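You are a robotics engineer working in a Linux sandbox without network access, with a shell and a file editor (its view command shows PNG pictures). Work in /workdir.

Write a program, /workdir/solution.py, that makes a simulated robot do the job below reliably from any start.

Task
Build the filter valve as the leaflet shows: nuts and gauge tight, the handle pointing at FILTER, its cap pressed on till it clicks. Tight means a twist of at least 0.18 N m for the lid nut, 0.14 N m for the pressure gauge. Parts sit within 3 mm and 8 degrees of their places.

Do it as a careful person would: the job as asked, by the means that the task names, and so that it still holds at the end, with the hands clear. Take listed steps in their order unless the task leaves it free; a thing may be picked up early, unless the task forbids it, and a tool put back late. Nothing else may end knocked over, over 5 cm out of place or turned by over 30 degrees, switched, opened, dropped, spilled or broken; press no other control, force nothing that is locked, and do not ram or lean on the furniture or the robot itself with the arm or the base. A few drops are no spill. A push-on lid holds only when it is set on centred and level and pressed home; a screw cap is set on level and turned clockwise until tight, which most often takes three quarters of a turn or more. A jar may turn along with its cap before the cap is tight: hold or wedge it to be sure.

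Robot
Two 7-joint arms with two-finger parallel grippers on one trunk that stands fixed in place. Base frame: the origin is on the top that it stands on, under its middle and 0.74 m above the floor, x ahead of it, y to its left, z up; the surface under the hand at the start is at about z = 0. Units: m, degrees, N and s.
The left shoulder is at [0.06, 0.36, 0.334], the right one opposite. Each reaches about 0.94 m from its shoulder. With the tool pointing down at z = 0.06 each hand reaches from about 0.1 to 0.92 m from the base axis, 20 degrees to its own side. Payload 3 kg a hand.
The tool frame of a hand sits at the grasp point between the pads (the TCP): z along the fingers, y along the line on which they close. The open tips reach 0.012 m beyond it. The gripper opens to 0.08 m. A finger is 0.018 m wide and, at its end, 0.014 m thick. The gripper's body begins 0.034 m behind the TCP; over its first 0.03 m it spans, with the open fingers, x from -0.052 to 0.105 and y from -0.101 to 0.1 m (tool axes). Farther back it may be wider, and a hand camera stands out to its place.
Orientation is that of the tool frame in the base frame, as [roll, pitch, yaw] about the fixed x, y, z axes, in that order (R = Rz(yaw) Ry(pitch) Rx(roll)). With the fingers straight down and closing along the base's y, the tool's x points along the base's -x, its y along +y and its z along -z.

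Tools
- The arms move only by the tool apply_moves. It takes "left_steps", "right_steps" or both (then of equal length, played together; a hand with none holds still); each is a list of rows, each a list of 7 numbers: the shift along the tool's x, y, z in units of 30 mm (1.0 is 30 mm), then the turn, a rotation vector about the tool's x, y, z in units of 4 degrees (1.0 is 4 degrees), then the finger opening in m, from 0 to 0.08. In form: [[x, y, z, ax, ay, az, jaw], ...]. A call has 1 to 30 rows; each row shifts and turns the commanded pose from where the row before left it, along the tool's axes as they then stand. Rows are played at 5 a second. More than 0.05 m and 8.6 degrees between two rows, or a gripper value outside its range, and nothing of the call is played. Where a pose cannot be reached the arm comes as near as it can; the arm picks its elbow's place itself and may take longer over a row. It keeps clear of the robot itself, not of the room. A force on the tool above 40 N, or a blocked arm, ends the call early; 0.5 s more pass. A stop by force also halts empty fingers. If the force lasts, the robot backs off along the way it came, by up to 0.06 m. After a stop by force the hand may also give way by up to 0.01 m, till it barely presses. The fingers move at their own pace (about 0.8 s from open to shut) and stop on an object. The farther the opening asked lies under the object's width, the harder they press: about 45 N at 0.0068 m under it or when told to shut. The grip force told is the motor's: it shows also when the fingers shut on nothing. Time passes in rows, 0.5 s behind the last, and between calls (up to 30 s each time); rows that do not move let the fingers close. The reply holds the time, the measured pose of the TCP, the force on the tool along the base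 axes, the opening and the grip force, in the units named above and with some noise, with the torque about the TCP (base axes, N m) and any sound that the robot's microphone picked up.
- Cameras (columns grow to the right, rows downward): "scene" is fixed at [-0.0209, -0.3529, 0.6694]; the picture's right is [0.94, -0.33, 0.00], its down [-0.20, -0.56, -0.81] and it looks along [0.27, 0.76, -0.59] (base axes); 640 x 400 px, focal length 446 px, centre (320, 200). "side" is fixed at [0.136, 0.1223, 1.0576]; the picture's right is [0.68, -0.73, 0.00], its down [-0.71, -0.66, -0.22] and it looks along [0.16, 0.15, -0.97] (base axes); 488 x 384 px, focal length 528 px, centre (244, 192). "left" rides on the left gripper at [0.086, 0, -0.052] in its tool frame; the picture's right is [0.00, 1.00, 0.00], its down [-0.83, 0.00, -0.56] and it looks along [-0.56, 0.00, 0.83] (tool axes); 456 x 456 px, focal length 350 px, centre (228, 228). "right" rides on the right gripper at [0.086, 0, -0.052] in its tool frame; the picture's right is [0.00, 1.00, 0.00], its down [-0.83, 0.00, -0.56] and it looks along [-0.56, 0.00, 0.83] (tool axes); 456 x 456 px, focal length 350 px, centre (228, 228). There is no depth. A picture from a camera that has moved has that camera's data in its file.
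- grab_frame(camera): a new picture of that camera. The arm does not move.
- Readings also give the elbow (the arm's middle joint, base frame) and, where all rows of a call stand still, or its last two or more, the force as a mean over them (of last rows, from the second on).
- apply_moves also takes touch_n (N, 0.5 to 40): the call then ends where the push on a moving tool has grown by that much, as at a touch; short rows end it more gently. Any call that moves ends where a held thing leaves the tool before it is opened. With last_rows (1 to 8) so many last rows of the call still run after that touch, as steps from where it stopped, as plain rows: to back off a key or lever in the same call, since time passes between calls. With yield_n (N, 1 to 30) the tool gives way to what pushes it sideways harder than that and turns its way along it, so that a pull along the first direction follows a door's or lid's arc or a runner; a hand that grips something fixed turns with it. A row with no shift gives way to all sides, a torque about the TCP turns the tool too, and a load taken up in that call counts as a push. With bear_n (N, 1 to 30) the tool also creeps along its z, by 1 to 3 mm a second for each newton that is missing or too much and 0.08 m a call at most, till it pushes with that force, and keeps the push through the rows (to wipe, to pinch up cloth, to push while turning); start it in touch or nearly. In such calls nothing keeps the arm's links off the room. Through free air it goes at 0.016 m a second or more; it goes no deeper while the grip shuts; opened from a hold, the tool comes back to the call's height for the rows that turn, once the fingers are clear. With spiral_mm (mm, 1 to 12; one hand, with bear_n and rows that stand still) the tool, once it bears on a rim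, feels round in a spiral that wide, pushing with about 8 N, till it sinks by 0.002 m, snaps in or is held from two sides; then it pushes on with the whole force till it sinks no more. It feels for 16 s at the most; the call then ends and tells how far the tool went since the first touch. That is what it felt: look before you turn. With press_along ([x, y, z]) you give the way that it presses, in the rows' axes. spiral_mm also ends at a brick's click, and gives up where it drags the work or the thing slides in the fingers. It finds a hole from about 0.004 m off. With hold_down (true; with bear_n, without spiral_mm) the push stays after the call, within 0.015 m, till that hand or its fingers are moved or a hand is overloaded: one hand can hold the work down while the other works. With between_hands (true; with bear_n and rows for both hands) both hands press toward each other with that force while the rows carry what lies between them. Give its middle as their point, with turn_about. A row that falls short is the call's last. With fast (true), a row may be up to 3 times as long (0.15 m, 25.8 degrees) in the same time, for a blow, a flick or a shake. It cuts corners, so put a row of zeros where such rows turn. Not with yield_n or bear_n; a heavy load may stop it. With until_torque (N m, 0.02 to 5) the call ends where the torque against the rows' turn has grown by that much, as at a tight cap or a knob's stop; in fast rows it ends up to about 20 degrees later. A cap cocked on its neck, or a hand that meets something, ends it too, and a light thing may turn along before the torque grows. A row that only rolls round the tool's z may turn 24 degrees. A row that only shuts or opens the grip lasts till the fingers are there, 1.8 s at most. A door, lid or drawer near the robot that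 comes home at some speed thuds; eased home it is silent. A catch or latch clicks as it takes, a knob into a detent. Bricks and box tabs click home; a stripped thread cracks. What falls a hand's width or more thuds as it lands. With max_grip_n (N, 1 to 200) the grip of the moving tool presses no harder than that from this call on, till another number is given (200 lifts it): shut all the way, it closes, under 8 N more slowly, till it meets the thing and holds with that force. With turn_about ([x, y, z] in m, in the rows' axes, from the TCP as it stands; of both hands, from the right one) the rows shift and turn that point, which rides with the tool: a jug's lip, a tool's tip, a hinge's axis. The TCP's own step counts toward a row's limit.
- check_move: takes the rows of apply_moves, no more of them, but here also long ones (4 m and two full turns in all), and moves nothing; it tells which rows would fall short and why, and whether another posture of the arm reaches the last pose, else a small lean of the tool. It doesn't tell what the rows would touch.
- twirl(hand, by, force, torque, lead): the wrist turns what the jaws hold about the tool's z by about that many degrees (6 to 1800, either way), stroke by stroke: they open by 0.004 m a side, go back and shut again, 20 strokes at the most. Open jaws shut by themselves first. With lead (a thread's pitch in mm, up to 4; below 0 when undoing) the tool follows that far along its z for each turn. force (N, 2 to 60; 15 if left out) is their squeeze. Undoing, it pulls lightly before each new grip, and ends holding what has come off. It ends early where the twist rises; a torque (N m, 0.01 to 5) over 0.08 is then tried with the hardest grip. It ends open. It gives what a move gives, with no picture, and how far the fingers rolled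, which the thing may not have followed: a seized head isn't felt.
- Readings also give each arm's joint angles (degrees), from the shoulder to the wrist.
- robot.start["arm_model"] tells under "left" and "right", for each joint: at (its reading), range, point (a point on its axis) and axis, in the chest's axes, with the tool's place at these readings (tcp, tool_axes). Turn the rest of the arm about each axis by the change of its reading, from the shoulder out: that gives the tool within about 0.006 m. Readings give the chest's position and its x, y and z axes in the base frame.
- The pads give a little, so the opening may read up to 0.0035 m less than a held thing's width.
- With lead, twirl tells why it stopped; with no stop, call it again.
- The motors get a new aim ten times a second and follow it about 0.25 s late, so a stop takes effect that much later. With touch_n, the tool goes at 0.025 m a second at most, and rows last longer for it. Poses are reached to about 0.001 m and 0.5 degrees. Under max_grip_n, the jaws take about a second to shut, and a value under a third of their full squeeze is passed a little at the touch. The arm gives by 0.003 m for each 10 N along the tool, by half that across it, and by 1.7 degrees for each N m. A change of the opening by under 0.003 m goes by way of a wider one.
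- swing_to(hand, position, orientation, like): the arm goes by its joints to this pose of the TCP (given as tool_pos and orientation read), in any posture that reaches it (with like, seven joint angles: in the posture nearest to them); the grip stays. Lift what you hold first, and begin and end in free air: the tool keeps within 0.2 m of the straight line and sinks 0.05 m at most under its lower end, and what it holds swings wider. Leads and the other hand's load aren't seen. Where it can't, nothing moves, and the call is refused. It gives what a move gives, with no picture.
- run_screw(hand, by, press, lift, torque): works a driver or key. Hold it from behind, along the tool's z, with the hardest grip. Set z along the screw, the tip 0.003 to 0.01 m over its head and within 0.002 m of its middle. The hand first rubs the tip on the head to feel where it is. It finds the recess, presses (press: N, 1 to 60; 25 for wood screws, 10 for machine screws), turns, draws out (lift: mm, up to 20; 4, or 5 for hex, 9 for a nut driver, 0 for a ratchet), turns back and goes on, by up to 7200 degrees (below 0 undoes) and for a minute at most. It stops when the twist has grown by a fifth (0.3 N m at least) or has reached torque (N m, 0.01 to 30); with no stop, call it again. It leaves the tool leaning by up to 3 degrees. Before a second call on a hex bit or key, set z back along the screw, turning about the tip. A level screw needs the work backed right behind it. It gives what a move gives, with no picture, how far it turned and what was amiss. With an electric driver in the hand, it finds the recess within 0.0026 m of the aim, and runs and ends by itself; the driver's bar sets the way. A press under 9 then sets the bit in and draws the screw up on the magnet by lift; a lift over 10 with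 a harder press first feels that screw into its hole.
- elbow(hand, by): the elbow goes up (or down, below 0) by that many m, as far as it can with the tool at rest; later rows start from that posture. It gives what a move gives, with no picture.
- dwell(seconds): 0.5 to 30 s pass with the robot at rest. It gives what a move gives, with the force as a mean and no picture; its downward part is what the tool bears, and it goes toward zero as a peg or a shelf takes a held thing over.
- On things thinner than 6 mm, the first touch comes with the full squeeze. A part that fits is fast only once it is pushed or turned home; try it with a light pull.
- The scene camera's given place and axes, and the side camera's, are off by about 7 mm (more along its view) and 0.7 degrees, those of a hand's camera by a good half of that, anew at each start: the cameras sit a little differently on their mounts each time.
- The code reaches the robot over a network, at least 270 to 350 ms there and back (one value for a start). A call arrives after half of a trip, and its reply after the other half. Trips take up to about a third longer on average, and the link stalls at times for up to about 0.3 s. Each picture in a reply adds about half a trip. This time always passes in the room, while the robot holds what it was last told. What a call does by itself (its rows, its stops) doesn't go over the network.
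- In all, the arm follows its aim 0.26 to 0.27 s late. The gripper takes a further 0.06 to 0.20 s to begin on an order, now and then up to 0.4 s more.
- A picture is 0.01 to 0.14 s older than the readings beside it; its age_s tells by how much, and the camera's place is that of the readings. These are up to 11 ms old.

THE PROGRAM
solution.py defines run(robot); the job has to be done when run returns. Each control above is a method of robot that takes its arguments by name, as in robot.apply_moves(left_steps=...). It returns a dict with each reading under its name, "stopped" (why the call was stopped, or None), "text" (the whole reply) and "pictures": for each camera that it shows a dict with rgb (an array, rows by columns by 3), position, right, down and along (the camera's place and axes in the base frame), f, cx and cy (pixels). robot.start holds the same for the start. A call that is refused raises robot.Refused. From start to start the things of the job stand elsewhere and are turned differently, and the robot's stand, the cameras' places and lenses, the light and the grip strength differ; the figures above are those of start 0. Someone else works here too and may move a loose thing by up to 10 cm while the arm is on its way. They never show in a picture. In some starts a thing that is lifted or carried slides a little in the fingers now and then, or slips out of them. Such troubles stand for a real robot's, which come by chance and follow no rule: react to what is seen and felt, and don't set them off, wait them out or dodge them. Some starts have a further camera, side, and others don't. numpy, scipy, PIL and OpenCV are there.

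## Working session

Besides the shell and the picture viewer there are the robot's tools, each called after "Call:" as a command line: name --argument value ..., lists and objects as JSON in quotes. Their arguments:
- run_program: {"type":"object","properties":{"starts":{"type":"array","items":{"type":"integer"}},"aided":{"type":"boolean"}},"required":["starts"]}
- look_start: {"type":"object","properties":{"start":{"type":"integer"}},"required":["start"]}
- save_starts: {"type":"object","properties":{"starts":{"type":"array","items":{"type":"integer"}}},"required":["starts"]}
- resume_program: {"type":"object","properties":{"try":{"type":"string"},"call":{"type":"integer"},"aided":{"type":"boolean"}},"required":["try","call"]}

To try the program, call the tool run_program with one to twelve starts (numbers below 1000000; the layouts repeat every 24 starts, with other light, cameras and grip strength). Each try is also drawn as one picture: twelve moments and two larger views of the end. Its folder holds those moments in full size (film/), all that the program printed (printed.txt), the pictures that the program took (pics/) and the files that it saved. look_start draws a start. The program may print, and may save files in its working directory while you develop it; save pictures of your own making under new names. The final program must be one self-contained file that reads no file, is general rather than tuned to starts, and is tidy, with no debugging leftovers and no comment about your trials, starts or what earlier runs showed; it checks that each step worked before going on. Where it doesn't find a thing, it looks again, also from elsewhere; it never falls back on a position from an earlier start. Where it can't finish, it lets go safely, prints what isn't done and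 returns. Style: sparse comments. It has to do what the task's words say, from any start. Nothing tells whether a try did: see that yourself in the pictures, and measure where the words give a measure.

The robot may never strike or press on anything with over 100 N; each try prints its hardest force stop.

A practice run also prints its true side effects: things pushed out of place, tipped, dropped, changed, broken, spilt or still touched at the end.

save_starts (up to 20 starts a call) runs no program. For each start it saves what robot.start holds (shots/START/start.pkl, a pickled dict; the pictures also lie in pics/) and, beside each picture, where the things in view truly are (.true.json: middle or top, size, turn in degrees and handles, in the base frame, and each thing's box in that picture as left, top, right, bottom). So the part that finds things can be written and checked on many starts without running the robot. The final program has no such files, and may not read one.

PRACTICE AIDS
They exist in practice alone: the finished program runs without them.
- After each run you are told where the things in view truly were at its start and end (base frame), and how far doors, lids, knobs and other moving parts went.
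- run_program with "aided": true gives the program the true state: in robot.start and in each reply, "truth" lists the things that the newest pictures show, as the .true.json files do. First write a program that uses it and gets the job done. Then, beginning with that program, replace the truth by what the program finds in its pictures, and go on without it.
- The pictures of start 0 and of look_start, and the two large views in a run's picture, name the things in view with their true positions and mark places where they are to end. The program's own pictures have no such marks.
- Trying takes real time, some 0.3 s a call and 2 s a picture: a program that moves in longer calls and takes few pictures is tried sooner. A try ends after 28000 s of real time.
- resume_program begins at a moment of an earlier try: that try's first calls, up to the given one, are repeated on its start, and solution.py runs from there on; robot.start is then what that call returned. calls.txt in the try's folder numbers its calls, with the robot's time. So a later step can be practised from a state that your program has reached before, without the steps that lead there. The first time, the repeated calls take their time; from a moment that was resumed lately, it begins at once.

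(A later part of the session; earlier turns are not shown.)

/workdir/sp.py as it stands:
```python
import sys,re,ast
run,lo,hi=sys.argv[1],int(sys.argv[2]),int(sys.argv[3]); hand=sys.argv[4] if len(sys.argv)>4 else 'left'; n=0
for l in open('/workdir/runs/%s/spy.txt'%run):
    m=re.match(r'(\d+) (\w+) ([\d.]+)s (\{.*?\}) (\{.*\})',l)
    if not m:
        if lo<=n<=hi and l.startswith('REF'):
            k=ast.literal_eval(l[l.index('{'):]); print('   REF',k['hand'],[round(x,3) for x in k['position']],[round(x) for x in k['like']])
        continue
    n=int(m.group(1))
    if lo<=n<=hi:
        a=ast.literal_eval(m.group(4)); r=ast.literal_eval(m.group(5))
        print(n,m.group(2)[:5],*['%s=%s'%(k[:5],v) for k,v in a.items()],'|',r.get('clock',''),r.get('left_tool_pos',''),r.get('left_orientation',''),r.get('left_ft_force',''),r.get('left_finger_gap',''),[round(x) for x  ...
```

```bash
cd /workdir; cat src/40_arm.py
```

```text
# ---------------------------------------------------------------- room and motion

def box_points(x, y, z, spacing=0.011):
    """Points on the sides and the front face of a box in the tool frame."""
    grid = np.meshgrid(*[np.linspace(a, b, int(np.ceil(abs(b - a) / s)) + 1)
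                         for (a, b), s in zip((x, y, z), (spacing, spacing, 2 * spacing))])
    points = np.stack(grid, -1).reshape(-1, 3)
    return points[np.isin(points[:, 0], x) | np.isin(points[:, 1], y) | (points[:, 2] == max(z))]


PALM = np.vstack([box_points((-0.031, 0.031), (-0.101, 0.101), (-0.078, -0.034)),
                  box_points((-0.052, -0.04), (-0.019, 0.019), (-0.08, -0.04)),
                  box_points((0.072, 0.107), (-0.015, 0.015), (-0.07, -0.036))])


def finger_points(gap):
    tip = box_points((-0.009, 0.009), (gap / 2, gap / 2 + 0.014), (-0.008, 0.012), 0.009)
    shank = box_points((-0.011, 0.011), (gap / 2 + 0.01, gap / 2 + 0.026), (-0.034, -0.02))
    one = np.vstack([tip, shank])
    return np.vstack([one, one * [1, -1, 1]])


def distance(points, solids, limit):
    """How far the points lie from the nearest of some upright cylinders, up to `limit`."""
    gap, low, high = np.full(len(points), limit, np.float32), points.min(0) - limit, points.max(0) + limit
    for x, y, r, z0, z1 in solids.tolist():
        if low[0] - r < x < high[0] + r and low[1] - r < y < high[1] + r and z1 > low[2] and z0 < high[2]:
            out, up = np.hypot(points[:, 0] - x, points[:, 1] - y) - r, np.maximum(points[:, 2] - z1, z0 - points[:, 2])
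            gap = np.minimum(gap, np.where((out > 0) & (up > 0), np.hypot(out, up), np.maximum(out, up)))
    return gap


class Room:
    """What the arm has to keep clear of: the parts, a height map of all else on the table, and the wall behind."""

    CELL = 0.008
    LOW, HIGH = np.array([-0.2, -0.6, 0.0]), np.array([0.88, 1.1, 0.4])
    # The trunk, which leans back, and the stands of the arms, as upright cylinders.
    ROBOT = np.array([(x, 0, 0.04, -1, 0.11) for x in (-0.05, 0, 0.035)]
                     + [(-0.03 * k, 0, 0.025, -1, 0.16 + 0.15 * k) for k in range(7)]
                     + [(x, y, r, -1, top) for y in (-0.36, 0.36)
                        for x, r, top in ((0.072, 0.091, 0.093), (0.072, 0.075, 0.3), (-0.03, 0.075, 0.1))])

    def __init__(self):
        self.parts, self.wall = [], 0.65
        ticks = [np.arange(a, b, self.CELL) for a, b in zip(self.LOW, self.HIGH)]
        self.grid = np.stack(np.meshgrid(*ticks[:2], [0.0], indexing="ij"), -1)[:, :, 0]
        self.levels = ticks[2]
        self.set_heights(np.where(self.grid[..., 0] > 0.5, 0.27, 0.12))

    def set_heights(self, heights):
        self.heights = heights
        solid = (heights[..., None] > 0) & (self.levels <= heights[..., None])
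        self.field = ((ndimage.distance_transform_edt(~solid) - ndimage.distance_transform_edt(solid))
                      * self.CELL - self.CELL / 2).astype(np.float32)

    def add(self, part):
        """Enter a part that has been found, and may have been taken for an obstacle before."""
        self.parts.append(part)
        under = np.linalg.norm((self.grid - part.p)[..., :2], axis=2) < part.shape.radius + 0.016
        if part.upright and 0 < self.heights[under].max(initial=0) < 0.07:
            self.set_heights(self.heights * ~under)

    def find_wall(self):
        """The leaflet leans on the wall, so that is where the heights top out."""
        tops = self.grid[(self.heights > 0.26).argmax(0), 0, 0]
        if (tops > 0.55).any():
            self.wall = np.median(tops[tops > 0.55]) + 0.015

    def clearance(self, points, skip=(), limit=0.15):
        """Distance of each point from the nearest obstacle other than the table."""
        flat = points.reshape(-1, 3).astype(np.float32)
        gap = ndimage.map_coordinates(self.field, (flat - self.LOW).T / self.CELL, order=1, mode="nearest")
        gap = np.minimum(gap + np.maximum(flat[:, 2] - self.HIGH[2], 0), distance(flat, self.ROBOT, limit))
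        gap = np.minimum(gap, self.wall - flat[:, 0])
        low, high = flat.min(0) - limit - 0.16, flat.max(0) + limit + 0.16
        for part in self.parts:
            if part not in skip and (low < part.p).all() and (part.p < high).all():
                local = (flat - part.p.astype(np.float32)) @ part.R.astype(np.float32)
                gap = np.minimum(gap, distance(local, part.shape.solids, limit))
        return gap.reshape(points.shape[:-1])


class Trouble(Exception):
    """A step did not work as it should."""


class OutOfReach(Trouble):
    pass


class Missing(Trouble):
    pass


class BodyMoved(Trouble):
    pass


class Misplaced(Trouble):
    """A loose part is not where or how it was thought to lie."""

    def __init__(self, part, message):
        super().__init__(message)
        self.part = part


# The arm swings to the first of the poses and goes through the others by rows.
Option = namedtuple("Option", "poses cost detail", defaults=[0.0, None])


class Journey:
    """Finds postures to swing through on the way to a goal, clear of the room and with the hand about upright."""

    def __init__(self, arm, goal, need):
        self.arm, self.kin, self.need = arm, arm.kin, need
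        self.ends = np.array([arm.q, goal])
        self.places, (self.own, self.room) = arm.kin.tool(self.ends)[0], arm.gaps(self.ends)

    def margins(self, q):
        """How much more clearance than needed the postures have; near the ends of the way less is needed."""
        own, room = self.arm.gaps(q)
        away = np.linalg.norm(self.kin.tool(q)[0][..., None, :] - self.places, axis=-1)
        need = (np.minimum(self.room - 0.004, 0.8 * self.room) + 0.25 * away).min(-1).clip(max=self.need)
        return np.stack([own - min(0.015, self.own.min() - 0.003), room - need], -1)

    def clear(self, a, b):
        q = np.linspace(a, b, int(abs(b - a).max() / 3) + 3)
        return self.margins(q).min() > 0 and self.kin.tool(q)[1][:, 2, 2].max() < -0.6

    def length(self, a, b):
        return max(abs(b - a)[:6].max(), 0.4 * abs(b - a)[6], 200 * np.linalg.norm(np.subtract(*self.kin.tool([a, b])[0])))

    def branch(self, tree, toward, count):
        """A new leaf: straight above the root at first, later a random one that tends up and to the other end."""
        if count < 3:
            p, R = self.kin.tool(tree[0][0])
            return tree[0] + [self.kin.follow(tree[0], p + [0, 0, 0.06 * (count + 1)], R)[0][0]]
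        dice = self.arm.dice
        stem = tree[dice.integers(len(tree))]
        leaves = stem[-1] + dice.normal(size=(max(4, 400 // count), 7)) * dice.uniform(6, 30)
        p, R = self.kin.tool(leaves)
        merit = (np.minimum(p[:, 2], 0.26) - 0.4 * R[:, 2, 2] - np.linalg.norm(leaves - toward, axis=1) / 1000
                 - (self.kin.slack(leaves).min(1) < 4))
        return stem + [leaves[merit.argmax()]]

    def explore(self):
        if self.clear(*self.ends):
            return list(self.ends)
        trees = [[[end]] for end in self.ends]
        for count in range(500):
            side = count % 2
            new = self.branch(trees[side], self.ends[1 - side], count // 2)
            if self.kin.slack(new[-1]).min() < 3 or not self.clear(*new[-2:]):
                continue
            trees[side].append(new)
            for near in sorted(trees[1 - side], key=lambda way: np.linalg.norm(way[-1] - new[-1]))[:3]:
                if self.clear(new[-1], near[-1]):
                    return self.shorten(near + new[::-1] if side else new + near[::-1])
        return None

    def shorten(self, way, longest=np.inf):
        short = [way[0]]
        while len(way) > 1:
            way = way[next(k for k in range(len(way) - 1, 0, -1)
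                           if k == 1 or (self.length(way[0], way[k]) < longest and self.clear(way[0], way[k]))):]
            short.append(way[0])
        return short

    def faults(self, q):
        p, R = self.kin.tool(q)
        height = p[..., 2] + R[..., 2, :] @ self.arm.load.mean(0)
        return np.concatenate([40 * (R @ self.arm.upward)[..., :2], 70 * (height[..., None] - 0.07),
                               1200 * np.minimum(self.margins(q) - 0.014, 0), 2 * np.minimum(self.kin.slack(q) - 7, 0)], -1)

    def level_out(self, way):
        """Bend a way toward carrying the load upright and low."""
        q = np.vstack([np.linspace(a, b, int(self.length(a, b) / 8) + 2)[:-1] for a, b in zip(way, way[1:])] + [way[-1]])
        spring = np.kron(np.diff(np.eye(len(q)), 1, axis=0), np.diag([0.6] * 6 + [0.25]))
        for damping in np.linspace(0.2, 2, 10 if len(q) > 2 else 0):
            f = self.faults(q[1:-1, None] + 0.5 * np.eye(8, 7, -1))
            J = np.vstack([linalg.block_diag(*((f[:, 1:] - f[:, :1]) / 0.5).transpose(0, 2, 1)), spring[:, 7:-7]])
            step = np.linalg.solve(J.T @ J + damping * np.eye(J.shape[1]), J.T @ np.r_[f[:, 0].ravel(), spring @ q.ravel()])
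            q[1:-1] -= step.reshape(-1, 7) / max(1, abs(step).max() / 5)
        return list(q)

    def way(self):
        best = way = self.explore()
        if way and len(self.arm.load):
            self.need *= 0.75
            for _ in range(5):
                way = self.level_out(way)
                if all(self.clear(a, b) for a, b in zip(way, way[1:])):
                    best = self.shorten(way, 26)
                way = self.shorten(way, 15)
        return best


class Arm:
    def __init__(self, robot, hand, state, room):
        self.robot, self.hand, self.state, self.room = robot, hand, state, room
        self.kin = Kinematics(robot.start, hand)
        self.aim, self.jaw = self.pose, 0.08
        self.mount = np.zeros(6)
        self.other = None
        self.load, self.upward = np.zeros((0, 3)), None
        self.target, self.tried, self.heard = self.q, [], False
        self.berth = 0.04
        self.dice = np.random.default_rng(0)

    def read(self, name):
        return np.array(self.state[f"{self.hand}_{name}"], float)

    @property
    def pose(self):
        return self.read("tool_pos"), Rotation.from_euler("xyz", self.read("orientation"), degrees=True).as_matrix()

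    @property
    def q(self):
        return self.read("joint angles")

    @property
    def gap(self):
        return float(self.read("finger_gap"))

    def call(self, control, **arguments):
        try:
            reply = getattr(self.robot, control)(**arguments)
        except self.robot.Refused as refusal:
            raise OutOfReach("the robot refused a move") from refusal
        self.state.update(reply)
        self.heard |= any(sound in str(reply.get("heard")) for sound in ("snap", "click"))
        return reply

    def shot(self):
        picture = self.robot.grab_frame(camera=self.hand)["pictures"][self.hand]
        return Shot(picture, self.mount, self.gap)

    def rows(self, stops):
        """Rows through the given (place, axes, opening) stops, from the commanded pose on."""
        rows, (p0, R0) = [], self.aim
        for p, R, jaw in stops:
            rows.append([*(R0.T @ (p - p0) / 0.03).tolist(), *(rotvec(R0.T @ R) / 4).tolist(), float(jaw)])
            p0, R0 = p, R
        return {f"{self.hand}_steps": rows}

    def play(self, stops, **guards):
        """Play the stops; returns why the call was stopped, if it was."""
        for first in range(0, len(stops), 30):
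            batch, start = stops[first:first + 30], self.aim
            stopped = self.call("apply_moves", **self.rows(batch), **guards)["stopped"]
            self.aim, self.jaw = batch[-1][:2], batch[-1][2]
            if stopped or guards.keys() & {"bear_n", "yield_n"}:
                self.aim = self.pose
                if "yield_n" not in guards and all(np.linalg.norm(rotvec(start[1].T @ stop[1])) < 0.1 for stop in batch):
                    self.aim = self.aim[0], start[1]
            if stopped:
                return stopped
        return None

    def path(self, p, R=None, step=0.02, jaw=None, ease=True, start=None):
        """Stops along a straight line that slow down toward its end."""
        p0, R0 = start or self.aim
        p, R = np.asarray(p, float), R0 if R is None else R
        twist = rotvec(R0.T @ R)
        count = max(np.linalg.norm(p - p0) / step, np.linalg.norm(twist) / 7, 1)
        if ease and np.linalg.norm(p - p0) > 0.004:
            shares = np.sin(np.linspace(0, np.pi / 2, int(np.ceil(1.6 * count)) + 3)[1:])
        else:
            shares = np.linspace(0, 1, int(np.ceil(count - 1e-6)) + 1)[1:]
        return [(p0 + s * (p - p0), R0 @ from_rotvec(s * twist), self.jaw if jaw is None else jaw) for s in shares]

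    def line(self, p, R=None, step=0.02, jaw=None, ease=True, **guards):
        return self.play(self.path(p, R, step, jaw, ease), **guards)

    def move(self, *way, **settings):
        """A line that nothing should stop."""
        if self.line(*way, **settings):
            raise Trouble("the arm was stopped on its way")

    def draw_back(self, distance, step=0.012):
        p, R = self.aim
        self.move(p - distance * R[:, 2], step=step)

    def grip(self, jaw, force=200):
        return self.play([(*self.aim, jaw)] * 2, max_grip_n=force)

    def can_follow(self, *poses):
        reply = self.robot.check_move(**self.rows([(p, R, self.jaw) for p, R in poses]))
        return "fall short" not in reply["text"]

    def gaps(self, q, hand=True):
        """Clearance of postures from the robot itself and from the room."""
        balls = self.kin.balls(q)
        own = np.minimum(ball_gap(balls, balls, LIMB, TRUNK) - 0.038,
                         ball_gap(balls, self.other.kin.balls(self.other.q), ~TRUNK) - 0.015)
        links = (BALL_LINK > 2) & ((BALL_LINK < 7) | (BALL_AT[:, 2] < -0.11))
        points, radii = balls[..., links, :], BALL_RADIUS[links]
        if hand:
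            p, R = self.kin.tool(q)
            carried = np.vstack([PALM[::5], finger_points(self.gap)[::4], self.load])
            points = np.concatenate([points, p[..., None, :] + carried @ np.swapaxes(R, -1, -2)], -2)
            radii = np.r_[radii, np.zeros(len(carried))]
        return own, (np.minimum(self.room.clearance(points), points[..., 2]) - radii).min(-1)

    def swing(self, start, goal, longest=60.0):
        """Swing from posture to posture in legs, short enough to keep the arm on the checked way."""
        span = abs(goal - start)[:6].max()
        if span <= longest:
            p, R = self.kin.tool(goal)
            try:
                reply = self.call("swing_to", hand=self.hand, position=p.tolist(), like=goal.tolist(),
                                  orientation=Rotation.from_matrix(R).as_euler("xyz", degrees=True).tolist())
                self.aim = self.pose if reply["stopped"] else (p, R)
                if reply["stopped"]:
                    self.berth += 0.03
                    raise Trouble("the arm was stopped on its way")
                if len(self.load) and self.gap < 0.003:
                    raise Trouble("a part slipped out of the fingers")
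                return True
            except OutOfReach:
                if span < 5:
                    return False
        stops = np.linspace(start, goal, max(2, int(np.ceil(span / longest))) + 1)
        return all(self.swing(a, b) for a, b in zip(stops, stops[1:]))

    def travel(self, goal):
        """Swing to a posture, giving the room a wider berth after each knock if there is such a way."""
        for need in sorted({self.berth, 0.04, 0.018}, reverse=True):
            way = Journey(self, goal, need).way()
            if way:
                return all(self.swing(a, b) for a, b in zip(way, way[1:]))
        return False

    def plans(self, options, opening, skip=(), floor=0.0008):
        """Rank the options, each with the postures in which the arm could begin it."""
        places, axes = (np.array([[pose[k] for pose in option.poses] for option in options]) for k in (0, 1))
        hand = np.vstack([PALM, finger_points(opening)])
        wanted = np.r_[np.full(len(PALM), 0.016), np.full(len(hand) - len(PALM), 0.008)]
        points = places[:, :, None] + hand @ np.swapaxes(axes, -1, -2)
        spare = np.where(points[..., 2] < floor, -9, self.room.clearance(points, skip, 0.016) / wanted).min((1, 2))
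        costs = np.array([option.cost for option in options]) + 3 * (1 - spare) ** 2 + 4 * (spare < 0.25)
        found, tried = [], 0
        for k in np.argsort(costs):
            if tried >= 24 or (tried >= 6 and costs[k] > min(f[0] for f in found) + 0.5):
                break
            first = self.kin.postures(places[k, 0], axes[k, 0]) if spare[k] > 0.05 else []
            if not len(first):
                continue
            chain, good = [first], True
            for p, R in options[k].poses[1:]:
                q, arrived = self.kin.follow(chain[-1], p, R)
                chain, good = chain + [q], good & arrived
            chain = np.array(chain)
            own, room = self.gaps(chain, hand=False)
            slack = self.kin.slack(chain).min((0, 2))
            good &= (slack > 3) & (own[0] > 0.012) & (own.min(0) > 0.001) & (room.min(0) > 0.01)
            cost = (costs[k] + 1.5 * np.clip(1 - slack / 20, 0, 1) ** 2 + 1.5 * np.clip(1 - own.min(0) / 0.04, 0, 1) ** 2
                    + 2 * np.clip(1 - room.min(0) / 0.06, 0, 1) ** 2 + np.linalg.norm(chain[:2] - first, axis=2).max(0) / 80
                    + np.linalg.norm((first - self.q) * [1, 1, 1, 1, 1, 1, 0.4], axis=1) / 500
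                    + (first[:, 1] / 110) ** 4 + 0.5 * (first[:, 2] / 120) ** 2
                    + sum(abs(first - q).max(1) < 30 for q in self.tried))
            chosen = []
            for i in np.flatnonzero(good)[np.argsort(cost[good])]:
                if len(chosen) < 3 and all(abs(first[i] - first[j]).max() > 40 for j in chosen):
                    chosen.append(i)
                    found.append((cost[i], options[k], first[i]))
            tried += bool(chosen)
        return sorted(found, key=lambda f: f[0])

    def approach(self, options, opening, **limits):
        """Go to the first pose of the best option that the arm can carry out, and return that option."""
        for _, option, posture in self.plans(options, opening, **limits)[:14] if options else ():
            self.target = posture
            if self.travel(posture):
                self.aim = option.poses[0]
                if len(option.poses) == 1 or self.can_follow(*option.poses[1:]):
                    return option
        raise OutOfReach("no way for the arm to get there")


def descent(p, R, back):
    return [(p - back * R[:, 2], R), (p, R)]
```

```bash
cd /workdir; cat src/50_look.py
```

```text
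# ---------------------------------------------------------------- keeping track of the table

LOOKOUTS = np.array([(0.12, 0.7), (0.4, 0.72), (0.42, 0.42), (0.42, 0.12), (0.4, -0.18), (0.16, -0.14), (0.17, 0.12)])
SECOND_LOOKOUTS = np.array([(0.3, -0.35), (0.3, -0.05), (0.5, 0.27), (0.3, 0.27), (0.3, 0.56), (0.5, 0.57),
                            (0.3, 0.9), (0.0, 0.6)])
ALL_YAWS = np.arange(0, 360, 10)


class Lookout:
    def __init__(self, robot):
        state = dict(robot.start)
        self.room = Room()
        self.arm, self.helper = (Arm(robot, hand, state, self.room) for hand in ("left", "right"))
        self.arm.other, self.helper.other = self.helper, self.arm
        self.body, self.middle, self.fitted = None, None, {}
        self.held = self.hold = self.width = self.sure = self.looks = None
        self.last_seen = {}

    def loose(self, kind=None):
        return [part for part in self.room.parts if part is not self.body and kind in (None, part.kind)]

    def wanted(self):
        """How many parts of each kind should still be lying on the table."""
        used = [kind for kind, _ in self.fitted.values()] + ["body"] + ([self.held.kind] if self.held else [])
        return {kind: count - used.count(kind) for kind, count in COUNTS.items()}

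    def view(self, target, distance, yaws, leans):
        """Take a picture of a place from the handiest of the given directions."""
        options = [Option([(target - R @ (CAMERA_AT + distance * CAMERA_ALONG), R)], 0.4 * rank)
                   for rank, lean in enumerate(leans) for R in tool_axes(yaws, lean)]
        self.arm.approach(options, self.arm.gap, floor=0.03)
        self.arm.move(*self.arm.aim)
        return self.arm.shot()

    def overviews(self, places, height=0.43):
        for x, y in places:
            try:
                yield self.view(np.array([x, y, 0.0]), height, ALL_YAWS[::2], (-34, -24, -14))
            except OutOfReach:
                continue

    def map_obstacles(self, shots):
        self.room.set_heights(obstacle_heights(shots, self.room.parts, self.room.grid, self.room.CELL))
        self.room.find_wall()

    def survey(self):
        """Find the body, calibrate the hand camera on it, then find the other parts and the obstacles."""
        shots, seen = [], []
        for places in (LOOKOUTS, SECOND_LOOKOUTS):
            new = list(self.overviews(places))
            shots, seen = shots + new, seen + [part for shot in new for part in sightings(shot, ("body", "lid"))]
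            self.map_obstacles(shots)
            if any(self.calibrate(part) for part in choose(seen, {"body": 2, "lid": 1}) if part.kind == "body"):
                break
        else:
            raise Trouble("the valve body was not found")
        self.room.parts, self.middle = [self.body], self.body.p
        self.take_stock(shots)
        ends = [end(self.room.parts, key=lambda part: part.p[1]).p[:2] for end in (min, max)]
        new = list(self.overviews([xy for xy in ends if not LOOKOUTS[:, 1].min() - 0.05 < xy[1] < LOOKOUTS[:, 1].max() + 0.05]))
        self.take_stock(new)
        self.map_obstacles(shots + new)

    def calibrate(self, body):
        """Correct the hand camera's given place from several views of the body; tells whether they fit."""
        shots = []
        for yaw, lean, distance, aside in ((180, -34, 0.26, 0), (180, 0, 0.21, 0.05), (270, 0, 0.21, -0.05),
                                           (0, 0, 0.21, 0.05), (90, 0, 0.21, -0.05)):
            yaws = yaw + np.arange(-30, 31, 15) if shots else ALL_YAWS[::2]
            try:
                shots.append(self.view(body.at(z=60) + aside * unit(yaw + 90), distance, yaws, (lean, lean - 10)))
            except OutOfReach:
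                continue
            if len(shots) == 1:
                settle(shots[0], body, 0.11)
        quality = len(shots) > 2 and fit_mount(shots, body)
        note("calibrated", self.arm.mount, body.p, body.yaw, quality)
        if quality > 0.62:
            self.body = body
            return True
        self.arm.mount[:] = 0
        return False

    def take_stock(self, shots, kinds=COUNTS):
        """Bring the list of upright loose parts up to date; those far from the rest are likely a neighbour's."""
        wanted, seen = self.wanted(), []
        kept = [self.body] + [part for part in self.loose() if part.kind not in kinds or not part.upright or part.p[2]]
        for shot in shots:
            for part in self.loose():
                if shot.shows(part.p + part.shape.radius * unit(ALL_YAWS[::4]), [self.body]).all():
                    part.score = min(part.score, 0.3)
            seen += sightings(shot, [kind for kind in kinds if wanted[kind]])
        for part in seen:
            part.score /= 1 + (np.linalg.norm(part.p - self.middle) / 0.7) ** 8
        self.room.parts = choose([part for part in self.loose() if part not in kept] + seen, wanted, kept)

    def lacks(self, kind):
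        return len(self.loose(kind)) < self.wanted()[kind]

    def find_missing(self, needed=None):
        """Find again whatever has been lost sight of, and a part that is needed now."""
        for kind in COUNTS:
            if kind == "body" and kind in self.last_seen:
                self.find_body()
            elif kind in (needed, *self.last_seen) and self.lacks(kind):
                self.find(kind, self.last_seen.get(kind, []))
            self.last_seen.pop(kind, None)

    def known(self):
        """The parts on the table, and one by one those on the body."""
        fitted = [Part(kind, (0, 0)) for kind, _ in self.fitted.values()]
        for part, (_, at) in zip(fitted, self.fitted.values()):
            part.p, part.R = self.body.at(*at), self.body.R
        return self.room.parts + fitted

    def find(self, kind, last_seen):
        """Look for a missing part round where it was last seen, then over the whole table."""
        near = [p[:2] + offset for offset in ((0, 0), (0.06, 0.1), (-0.06, -0.1)) for p in last_seen]
        inspected = []
        for shot in self.overviews(near + [*LOOKOUTS, *SECOND_LOOKOUTS]):
            self.take_stock([shot], [other for other in COUNTS if not self.lacks(other)])
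            upright = choose(sightings(shot, [kind]), COUNTS, self.room.parts)[len(self.room.parts):]
            places = [part.p + part.shape.centre * [0, 0, 1] for part in upright] + [
                place for place in suspects(shot, kind, self.known()) if self.room.clearance(place, self.room.parts) > -0.004]
            for place in sorted(places, key=lambda place: np.linalg.norm(place - (last_seen or [self.middle])[0])):
                if sum(np.linalg.norm(place - other) < 0.025 for other in inspected) < 2:
                    inspected.append(place)
                    self.inspect(kind, place, shot)
                if not self.lacks(kind):
                    return
        raise Missing(f"the {kind} was not found")

    def side_views(self, place, distance, yaws):
        for yaw in yaws:
            with suppress(OutOfReach):
                yield self.view(place, distance, yaw + np.arange(-40, 41, 20), (0, -14, 14, -30))

    def inspect(self, kind, place, overview):
        """Look at a place from three sides; if the part lies there, in whatever attitude, enter it in the room."""
        part, known = Part(kind, place), self.known()
        shots = list(self.side_views(place, 0.155 + 1.3 * part.shape.size, heading(self.arm.pose[1][:, 0]) + np.arange(0, 360, 120)))
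        if not shots:
            return
        settle(shots[0], part, 0.4 * part.shape.size + 0.005, self.room.parts)
        part.score = fit(shots + [overview], part, part.freedom, self.room.parts)
        note("inspected", kind, place, len(shots), "edges", part.score)
        if part.score < 0.52:
            part = Outlines([overview] + shots, kind, place, known).match()
            note("  outlines", part.p + part.R @ part.shape.centre, "axis", part.R[:, 2], part.score)
            if part.score < 0.5:
                return
            if part.upright:
                settle(shots[0], part, 0.004)
                fit(shots, part, part.freedom + [2] * int(part.p[2] > 0.003))
        if kind == "cap":
            if abs(part.R[2, 2]) < 0.8:
                shots = list(self.side_views(part.at(z=6), 0.16, [heading(part.R[:, 2])]))
            note("  cap", [round(float(unevenness(shot, part)), 3) for shot in shots])
            if shots and min(unevenness(shot, part) for shot in shots) > 0.1:
                part.reverse()
        elif kind in ("seat", "collar", "spring") and part.R[2, 2] < 0:
            part.reverse()
        self.room.add(part)

    def find_body(self):
        place = self.body.p, self.body.R
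        for shot in self.overviews([place[0][:2] + offset for offset in ((0, 0), (0, 0.08), (0, -0.08), (-0.08, 0))], 0.4):
            quality = settle(shot, self.body, 0.12, [self.held_at(shot.tool)] if self.held else [])
            note("looked for the body", self.body.p, self.body.yaw, quality)
            if quality > 0.45:
                return
            self.body.p, self.body.R = place
        raise Missing("the valve body was not found")

    def held_at(self, tool):
        """The held part, set to where the hand has it at this pose."""
        p, R = tool
        self.held.p, self.held.R = p + R @ self.hold[0], R @ self.hold[1]
        return self.held

    def measure_body(self, shot):
        """Match the body near where it was, and farther off if that does not fit well."""
        body, others = self.body, [self.held_at(shot.tool)] if self.held else []
        place, best = (body.p, body.R), (0.0, body.p, body.R)
        for span, step, swing in ((0.003, 0.001, 2), (0.015, 0.0015, 16)):
            body.p, body.R = place
            search(shot, body, square(span, step), turn(2, np.arange(-swing, swing + 1, 1000 * step)), others)
            best = max(best, (fit([shot], body, body.freedom, others), body.p, body.R), key=lambda match: match[0])
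            if best[0] > 0.62:
                break
        quality, body.p, body.R = best
        note("body", (body.p - place[0])[:2] * 1000, wrap(body.yaw - heading(place[1][:, 0])), quality)
        if quality < (0.33 if np.linalg.norm(body.p - place[0]) < 0.003 else 0.42):
            body.p, body.R = place
            raise BodyMoved("the body is not where it was")

    def record(self, name, kind=None, at=None):
        """Enter a part as fitted to the body, or with no `kind` strike it out."""
        self.fitted.pop(name, None)
        if kind:
            self.fitted[name] = kind, at
        self.body.shape = Assembly(self.fitted.values())

    def seen_on_body(self, shot, kind, at):
        """The height (mm) and turn at which a part shows on its place of the body, and the quality of that match."""
        part = Part(kind, (0, 0), self.body.yaw)
        part.p = self.body.at(*at)
        turns = {"spring": np.arange(0, 360, 30), "handle": np.arange(-20, 21, 1)}.get(kind, [0])
        search(shot, part, np.arange(-8, 8.1, 0.5)[:, None] * [0, 0, 0.001], turn(2, turns))
        quality = fit([shot], part, [2, 5] if kind in PERIODS else [2])
        note("seen", kind, "at", 1000 * part.p[2], "for", float(at[2]), wrap(part.yaw - self.body.yaw), quality)
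        return 1000 * part.p[2], wrap(part.yaw - self.body.yaw), quality

    def confirm(self, name, shot=None, leeway=None):
        """See that a fitted part is in its place, from further sides if need be; returns its height and turn."""
        kind, at = self.fitted[name]
        leeway = leeway or {"spring": 8, "seat": 4.5, "rotor": 3}.get(kind, 2.2)
        for aside in (0, 120, 120):
            least = 0.38 if shot is None else 0.27
            if shot is None:
                yaws = heading(self.arm.pose[1][:, 0]) + aside + np.arange(-60, 61, 20)
                shot = self.view(self.body.at(*at), 0.19, yaws, (-10, -25))
            self.measure_body(shot)
            height, twist, quality = self.seen_on_body(shot, kind, at)
            if quality > least and abs(height - at[2]) < leeway:
                return height, twist
            shot = None
        self.record(name)
        self.last_seen[kind] = [self.body.at(*at)]
        raise Trouble(f"the {kind} is not in its place")
```

```bash
cd /workdir; cat shm.py; ls runs/030_start63 runs/030_start63/pics | head -30; python sp.py 030_start63 774 812 | cut -c1-260; cat src/20_parts.py
```

```text
import sys, cv2, numpy as np, pickle
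# shm.py rundir out cols scale idx...
S=pickle.load(open(sys.argv[1]+'/shots.pkl','rb'))
out,cols,sc=sys.argv[2],int(sys.argv[3]),float(sys.argv[4])
idx=[int(a) for a in sys.argv[5:]] or range(len(S))
ims=[]
for k in idx:
    im=np.ascontiguousarray(S[k]['rgb'][:,:,::-1])
    im=(255*(im/255.)**0.7).astype(np.uint8)
    im=cv2.resize(im,None,fx=sc,fy=sc,interpolation=cv2.INTER_CUBIC if sc>1 else cv2.INTER_AREA)
    cv2.putText(im,f"{k} {S[k]['tag']}",(4,14),0,.45,(0,255,255),1)
    ims.append(im)
H=max(i.shape[0] for i in ims);W=max(i.shape[1] for i in ims)
rows=(len(ims)+cols-1)//cols
M=np.zeros((H*rows,W*cols,3),np.uint8)
for k,i in enumerate(ims): M[k//cols*H:k//cols*H+i.shape[0],k%cols*W:k%cols*W+i.shape[1]]=i
cv2.imwrite(out,M)
runs/030_start63:
calls.txt
ck_0.pkl
ck_1.pkl
ck_10.pkl
ck_11.pkl
ck_12.pkl
ck_13.pkl
ck_14.pkl
ck_15.pkl
ck_16.pkl
ck_17.pkl
ck_18.pkl
ck_19.pkl
ck_2.pkl
ck_3.pkl
ck_4.pkl
ck_5.pkl
ck_6.pkl
ck_7.pkl
ck_8.pkl
ck_9.pkl
film
film.png
log.txt
pics
printed.txt
shots.pkl
solution.py
spy.txt
774 grab_ camer=left |      [] 
775 swing hand=left | 1644.5 [0.2983, 0.0374, 0.2347] [179.9, 0.2, 95.0] [-1.1, 0.9, -0.8] 0.08 [51, -17, 3, 153, 1, 44, -32] 
776 swing hand=left | 1646.7 [0.5135, 0.1334, 0.2723] [147.4, -0.2, 93.2] [-0.5, 0.1, 0.2] 0.08 [19, -10, 6, 147, -48, 19, -19] 
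777 swing hand=left | 1649.1 [0.5658, 0.2773, 0.257] [139.9, -4.0, 80.2] [0.8, -0.7, 0.0] 0.08 [-9, -2, 6, 142, -95, -5, -6] 
778 swing hand=left | 1651.3 [0.4441, 0.4699, 0.2011] [158.0, 0.0, 68.7] [-0.2, 0.6, 0.0] 0.08 [-40, 5, 9, 136, -145, -30, 9] 
779 swing hand=left | 1653.0 [0.444, 0.4699, 0.0806] [158.1, 0.0, 68.2] [-0.7, -0.7, -0.4] 0.08 [-62, 24, 28, 139, -135, -11, -13] 
780 check left_=1 |      [] 
781 apply left_=2 max_g=200 | 1654.5 [0.4441, 0.4693, 0.0809] [158.1, 0.0, 68.7] [0.4, -0.5, -1.4] 0.08 [-62, 24, 28, 140, -135, -11, -13] 
782 grab_ camer=left |      [] 
783 apply left_=5 | 1657.0 [0.4538, 0.4644, 0.0522] [158.1, 0.0, 68.7] [-0.9, 0.0, -0.1] 0.0421 [-63, 30, 30, 138, -135, -6, -14] 
784 apply left_=12 touch=5 | 1660.2 [0.4634, 0.4599, 0.0251] [158.1, 0.0, 68.7] [-0.5, 0.1, 0.3] 0.0421 [-63, 36, 30, 135, -136, -2, -15] 
785 apply left_=2 max_g=200 | 1661.9 [0.4634, 0.4609, 0.0291] [157.9, -0.1, 68.6] [-0.2, 0.8, 10.8] 0.0003 [-63, 35, 31, 136, -135, -3, -15] 
786 apply left_=3 | 1664.1 [0.4635, 0.4608, 0.029] [158.1, 0.0, 68.6] [0.2, -1.1, 1.0] 0.012 [-63, 35, 30, 135, -135, -3, -15] 
787 apply left_=21 | 1669.2 [0.4426, 0.4684, 0.0793] [158.0, 0.0, 68.6] [0.3, -0.3, 0.9] 0.012 [-64, 24, 29, 140, -133, -10, -15] 
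788 apply left_=2 max_g=200 | 1671.2 [0.4425, 0.4684, 0.0792] [158.1, 0.0, 68.6] [-0.4, -0.7, -0.7] 0.0801 [-64, 24, 29, 140, -133, -10, -15] 
789 swing hand=left | 1672.8 [0.4431, 0.4683, 0.1393] [157.8, 0.1, 68.9] [0.4, -0.2, -0.1] 0.0801 [-49, 12, 16, 140, -135, -21, -6] 
790 swing hand=left | 1675.1 [0.5637, 0.479, 0.2713] [152.3, -38.0, 83.6] [0.1, 0.4, -0.4] 0.0801 [-30, -8, 15, 144, -86, 18, -42] 
791 swing hand=left | 1677.3 [0.4584, 0.4191, 0.3378] [180.0, -34.3, 80.0] [0.1, 0.3, -0.2] 0.0801 [-7, -28, 10, 150, -35, 58, -79] 
792 apply left_=1 | 1678.4 [0.4585, 0.4191, 0.3378] [180.0, -34.3, 80.0] [-0.5, -0.1, -1.0] 0.0801 [-7, -28, 10, 150, -35, 58, -79] 
793 grab_ camer=left |      [] 
794 swing hand=left | 1681.6 [0.5052, 0.4895, 0.1474] [180.0, -0.2, 60.0] [0.1, 0.9, 0.7] 0.0801 [-25, 5, 9, 145, -2, 31, -135] 
795 apply left_=1 | 1682.7 [0.5051, 0.4892, 0.1476] [-179.9, -0.2, 60.1] [-0.2, 0.5, 0.1] 0.0801 [-25, 5, 9, 145, -2, 31, -135] 
796 grab_ camer=left |      [] 
797 swing hand=left | 1686.6 [0.4439, 0.4667, 0.147] [179.9, 0.0, 160.0] [-0.2, -0.3, 0.7] 0.0801 [-12, -4, -3, 157, -1, 28, -35] 
798 apply left_=1 | 1687.7 [0.4439, 0.4666, 0.147] [179.9, 0.0, 159.9] [0.8, 0.4, 0.1] 0.0801 [-12, -4, -3, 157, -1, 28, -35] 
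799 grab_ camer=left |      [] 
800 swing hand=left | 1692.3 [0.4914, 0.4095, 0.1473] [179.8, 0.0, -80.0] [-0.7, -0.4, -0.2] 0.0801 [-10, 1, 4, 150, 0, 30, 94] 
801 apply left_=1 | 1693.3 [0.4914, 0.4096, 0.1472] [179.8, 0.0, -80.0] [-0.1, -0.2, 1.0] 0.0801 [-10, 1, 4, 150, 0, 30, 93] 
802 grab_ camer=left |      [] 
803 swing hand=left | 1696.6 [0.5105, 0.4117, 0.1543] [-161.8, -6.7, -100.9] [-1.6, 0.4, 0.0] 0.0801 [-10, 1, 6, 152, 46, 15, 33] 
804 swing hand=left | 1699.1 [0.457, 0.4518, 0.1415] [-158.0, 9.7, -112.8] [-0.3, -0.5, 0.2] 0.0801 [-9, 0, 8, 156, 91, 0, -27] 
805 swing hand=left | 1701.1 [0.4566, 0.4516, 0.0812] [-157.7, 10.1, -112.9] [0.0, -0.3, 0.3] 0.0801 [16, 14, -20, 147, 127, 7, -63] 
806 check left_=1 |      [] 
807 apply left_=2 max_g=200 | 1702.7 [0.4565, 0.4517, 0.0812] [-157.7, 10.0, -112.9] [0.3, 0.0, 0.1] 0.0801 [16, 14, -20, 147, 127, 7, -63] 
808 grab_ camer=left |      [] 
809 apply left_=5 | 1705.2 [0.4694, 0.4531, 0.0547] [-157.8, 10.0, -112.5] [0.1, 0.4, -1.0] 0.0422 [17, 20, -21, 143, 131, 10, -66] 
810 apply left_=12 touch=5 | 1708.5 [0.4807, 0.4515, 0.0262] [-157.8, 10.1, -112.5] [1.0, 0.2, -0.3] 0.0422 [18, 27, -22, 140, 134, 13, -67] 
811 apply left_=2 max_g=200 | 1710.2 [0.4807, 0.4516, 0.0273] [-157.8, 10.0, -112.4] [0.3, -0.1, 2.1] 0.0093 [18, 26, -22, 140, 134, 13, -67] 
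812 apply left_=3 | 1711.8 [0.4807, 0.4515, 0.0262] [-157.8, 10.0, -112.5] [-0.2, -0.5, 0.0] 0.0212 [18, 27, -22, 140, 134, 13, -67] 
# ---------------------------------------------------------------- the parts

class Shape:
    """A part in its own frame (given in mm): upright cylinders, and the circles and lines that show as edges."""

    def __init__(self, solids, rims=(), lines=(), sides=()):
        self.solids = self.opaque = np.array(solids, float).reshape(-1, 5) / 1000
        self.sides = np.array(sides, float).reshape(-1, 5) / 1000
        points, tangents = [np.zeros((0, 3))], [np.zeros((0, 3))]
        for x, y, r, z in rims:
            angles = np.linspace(0, 360, int(np.clip(4 * r, 20, 110)), endpoint=False)
            points.append([x, y, z] + r * unit(angles))
            tangents.append(unit(angles + 90))
        for x0, y0, x1, y1, z in lines:
            run = np.array([x1 - x0, y1 - y0, 0.0])
            share = np.linspace(0.1, 0.9, max(3, int(np.linalg.norm(run) / 2)))
            points.append([x0, y0, z] + share[:, None] * run)
            tangents.append(np.tile(run / np.linalg.norm(run), (len(share), 1)))
        self.points, self.tangents = np.vstack(points) / 1000, np.vstack(tangents)
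        self.measure()

    def measure(self):
        self.cans = np.array([np.vstack([[x, y, z] + r * unit(np.arange(0, 360, 18)) for z in ends])
                              for x, y, r, *ends in self.solids])
        self.radius = (np.hypot(*self.solids[:, :2].T) + self.solids[:, 2]).max()
        self.height = self.solids[:, 4].max()
        self.centre = (self.hull.min(0) + self.hull.max(0)) / 2
        self.size = np.linalg.norm(self.hull - self.centre, axis=1).max()

    @property
    def footprint(self):
        """Points round the part's outline, at the level of its foot."""
        return np.vstack([[x, y, 0] + r * unit(np.linspace(0, 360, int(400 * r) + 5, endpoint=False))
                          for x, y, r in np.unique(self.solids[:, :3], axis=0)])

    @property
    def hull(self):
        return self.cans.reshape(-1, 3)

    def edges(self, eye):
        """Edge points and their directions as seen from `eye`, with the cylinders' outlines."""
        points, tangents = [self.points], [self.tangents]
        for x, y, r, z0, z1 in self.sides:
            toward = eye[:2] - [x, y]
            far = np.linalg.norm(toward)
            if far > 2 * r:
                heights = np.arange(z0 + 0.001, z1, 0.0015)[:, None] * [0, 0, 1]
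                for way in (-1, 1):
                    points.append([x, y, 0] + r * unit(heading(toward) + way * np.degrees(np.arccos(r / far))) + heights)
                    tangents.append(np.tile([0.0, 0, 1], (len(heights), 1)))
        return np.vstack(points), np.vstack(tangents)


class Assembly(Shape):
    """The body together with the parts that have been fitted to it."""

    def __init__(self, fitted=()):
        super().__init__(BODY_SOLIDS, BODY_RIMS)
        for kind, at in fitted:
            shape, at = SHAPES[kind], np.array(at) / 1000
            shift = np.array([at[0], at[1], 0, at[2], at[2]])
            self.solids = self.opaque = np.vstack([self.solids, shape.solids + shift])
            self.sides = np.vstack([self.sides, shape.sides + shift])
            self.points = np.vstack([self.points, shape.points + at])
            self.tangents = np.vstack([self.tangents, shape.tangents])
        self.measure()


class Coil(Shape):
    def __init__(self, r, wire, pitch, top, turns):
        super().__init__([(0, 0, r + wire, 0, top + wire)])
        self.wire, self.angles = wire / 1000, np.linspace(-360 * turns, 0, int(60 * turns))
        self.middle = (r * unit(self.angles) + (top + pitch * self.angles / 360)[:, None] * [0, 0, 1]) / 1000
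        self.along = unit(self.angles + 90) + [0, 0, pitch / (2 * np.pi * r)]
        self.opaque = np.zeros((0, 5))

    def edges(self, eye):
        """The outlines of the wire's end turns, where they stand against the background."""
        out = np.cross(self.along, eye - self.middle)
        out *= self.wire / np.linalg.norm(out, axis=1, keepdims=True)
        facing = unit(self.angles) @ unit(heading(eye))
        top, bottom = self.angles > -355, self.angles < self.angles[0] + 355
        outer, inner = (top & (facing < 0.2)) | (bottom & (facing > 0.2)), top & (facing > 0.3)
        return (np.vstack([(self.middle + out)[outer], (self.middle - out)[inner]]),
                np.vstack([self.along[outer], self.along[inner]]))


def outline(corners, z):
    return [(*a, *b, z) for a, b in zip(corners, corners[1:] + corners[:1])]


def mirrored(half):
    return half + [(-x, y) for x, y in reversed(half) if x]


def ring(r, hole, h):
    return Shape([(0, 0, r, 0, h)], [(0, 0, r - 0.1, 0.5), (0, 0, r, h - 0.4), (0, 0, hole, h)])


def spokes():
    for angle in range(90, 450, 72):
        out, across = unit(angle)[:2], unit(angle + 90)[:2]
        for way in (-2.6, 2.6):
            yield (*(13 * out + way * across), *(46 * out + way * across), 5)


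# The gauge post, the lid's FILTER mark and the handle's tip all lie toward -y.
STUDS = [(59.25, -41.47), (-59.25, -41.47), (-46.47, 55.39), (46.47, 55.39)]
POST = (0, -102.4)
PORTS = [(72, 0), (-72, 0), (0, 72)]
BODY_SOLIDS = ([(0, 0, 60, 0, 66), (*POST, 10.8, 25, 61.5), (*POST, 4.5, 0, 68.5), (0, -80, 10, 25, 46)]
               + [(*s, 12.4, 54, 66) for s in STUDS] + [(*s, 4, 0, 82) for s in STUDS]
               + [(*p, 24, 0, 48) for p in PORTS])
BODY_RIMS = ([(0, 0, 59.9, 66.1), (0, 0, 55.1, 66.1), (*POST, 10.8, 61.5), (*POST, 3.9, 68.5)]
             + [(*s, 12.36, 66) for s in STUDS] + [(*s, 3.2, 82) for s in STUDS])
SECTOR = [(17.5, 9, 42, 22.3, 8.5), (42, 22.3, 47.5, 0, 8.5), (21, 7, 41, 17.5, 15.5)]
HANDLE_OUTLINE = mirrored([(0, -33.8), (15, -12), (15, 14), (9, 25.5), (9.8, 81), (4, 88)])

SHAPES = {
    "gasket": Shape([(0, 0, 53.3, 0, 5), (0, 0, 11, 0, 17)],
                    [(0, 0, 53.1, 5), (0, 0, 47.1, 5), (0, 0, 10.9, 17), (0, 0, 4.2, 17)], spokes()),
    "rotor": Shape([(0, 0, 51.3, 0, 8.5), (0, 0, 16.5, 0, 23), (0, 0, 8, 0, 94), (0, 0, 2.5, 0, 100.5)],
                   [(0, 0, 51.2, 8.5), (0, 0, 16.4, 23)],
                   [(x0 * x, y0 * y, x1 * x, y1 * y, z) for x0, y0, x1, y1, z in SECTOR for x in (-1, 1) for y in (-1, 1)],
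                   [(0, 0, 7.7, 30, 74)]),
    "seat": ring(17, 9.6, 8),
    "collar": ring(21.3, 8.2, 8),
    "spring": Coil(12.9, 1.4, 4.0, 17.8, 4),
    "lid": Shape([(0, 0, 60.7, 0, 14), (0, 0, 24.5, 0, 56)] + [(*s, 12.4, 6, 14) for s in STUDS],
                 [(0, 0, 60.6, 14), (0, 0, 24.4, 56), (0, 0, 8.4, 56)]
                 + [(*s, r, 14) for s in STUDS for r in (12.4, 4.55)]),
    "nut": Shape([(0, 0, 12.4, 3, 16), (0, 0, 8.5, 0, 3)], [(0, 0, 12.2, 16), (0, 0, 4.3, 16), (0, 0, 6.2, 16)]),
    "gauge": Shape([(0, 0, 21, 11, 30), (0, 0, 8.5, 0, 11)], [(0, 0, 19.4, 30.2)], sides=[(0, 0, 21, 12, 28)]),
    "handle": Shape([(0, 0, 15, 0, 18), (0, -17, 9, 0, 18)] + [(0, y, 9, 0, 18) for y in range(20, 81, 12)],
                    lines=outline(HANDLE_OUTLINE, 17.8) + outline(mirrored([(5.6, -8.5), (5.6, 8.5)]), 18)
                    + outline(mirrored([(0, -29.7), (5.3, -19.3)]), 18)),
    "cap": Shape([(0, 0, 12.3, 0, 11.5)], [(0, 0, 12.3, 0.3), (0, 0, 11.7, 11.4)], sides=[(0, 0, 12.3, 0, 10)]),
}


# The turn after which a part looks the same again; the round ones are left out.
PERIODS = {"body": 360, "gasket": 72, "rotor": 180, "spring": 360, "lid": 360, "handle": 360}


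class Part:
    def __init__(self, kind, xy, yaw=0.0):
        self.kind, self.shape = kind, Assembly() if kind == "body" else SHAPES[kind]
        self.p, self.R = np.array([xy[0], xy[1], 0.0]), turn(2, yaw)
        self.freedom, self.score = [0, 1, 5] if kind in PERIODS else [0, 1], 0.0

    @property
    def yaw(self):
        return heading(self.R[:, 0])

    @property
    def upright(self):
        return self.R[2, 2] > 0.999

    def at(self, x=0.0, y=0.0, z=0.0):
        """The place of a point given in the part's own mm."""
        return self.p + self.R @ [x, y, z] / 1000

    def reverse(self):
        self.p, self.R = self.at(z=1000 * self.shape.height), self.R @ turn(0, 180)

    def cylinders(self):
        s = self.shape.solids
        if not self.upright:
            return np.array([[*self.at(*1000 * self.shape.centre)[:2], self.shape.size / 2, 0, self.shape.size]])
        return np.c_[self.p[:2] + s[:, :2] @ self.R[:2, :2].T, s[:, 2], s[:, 3:] + self.p[2]]
```

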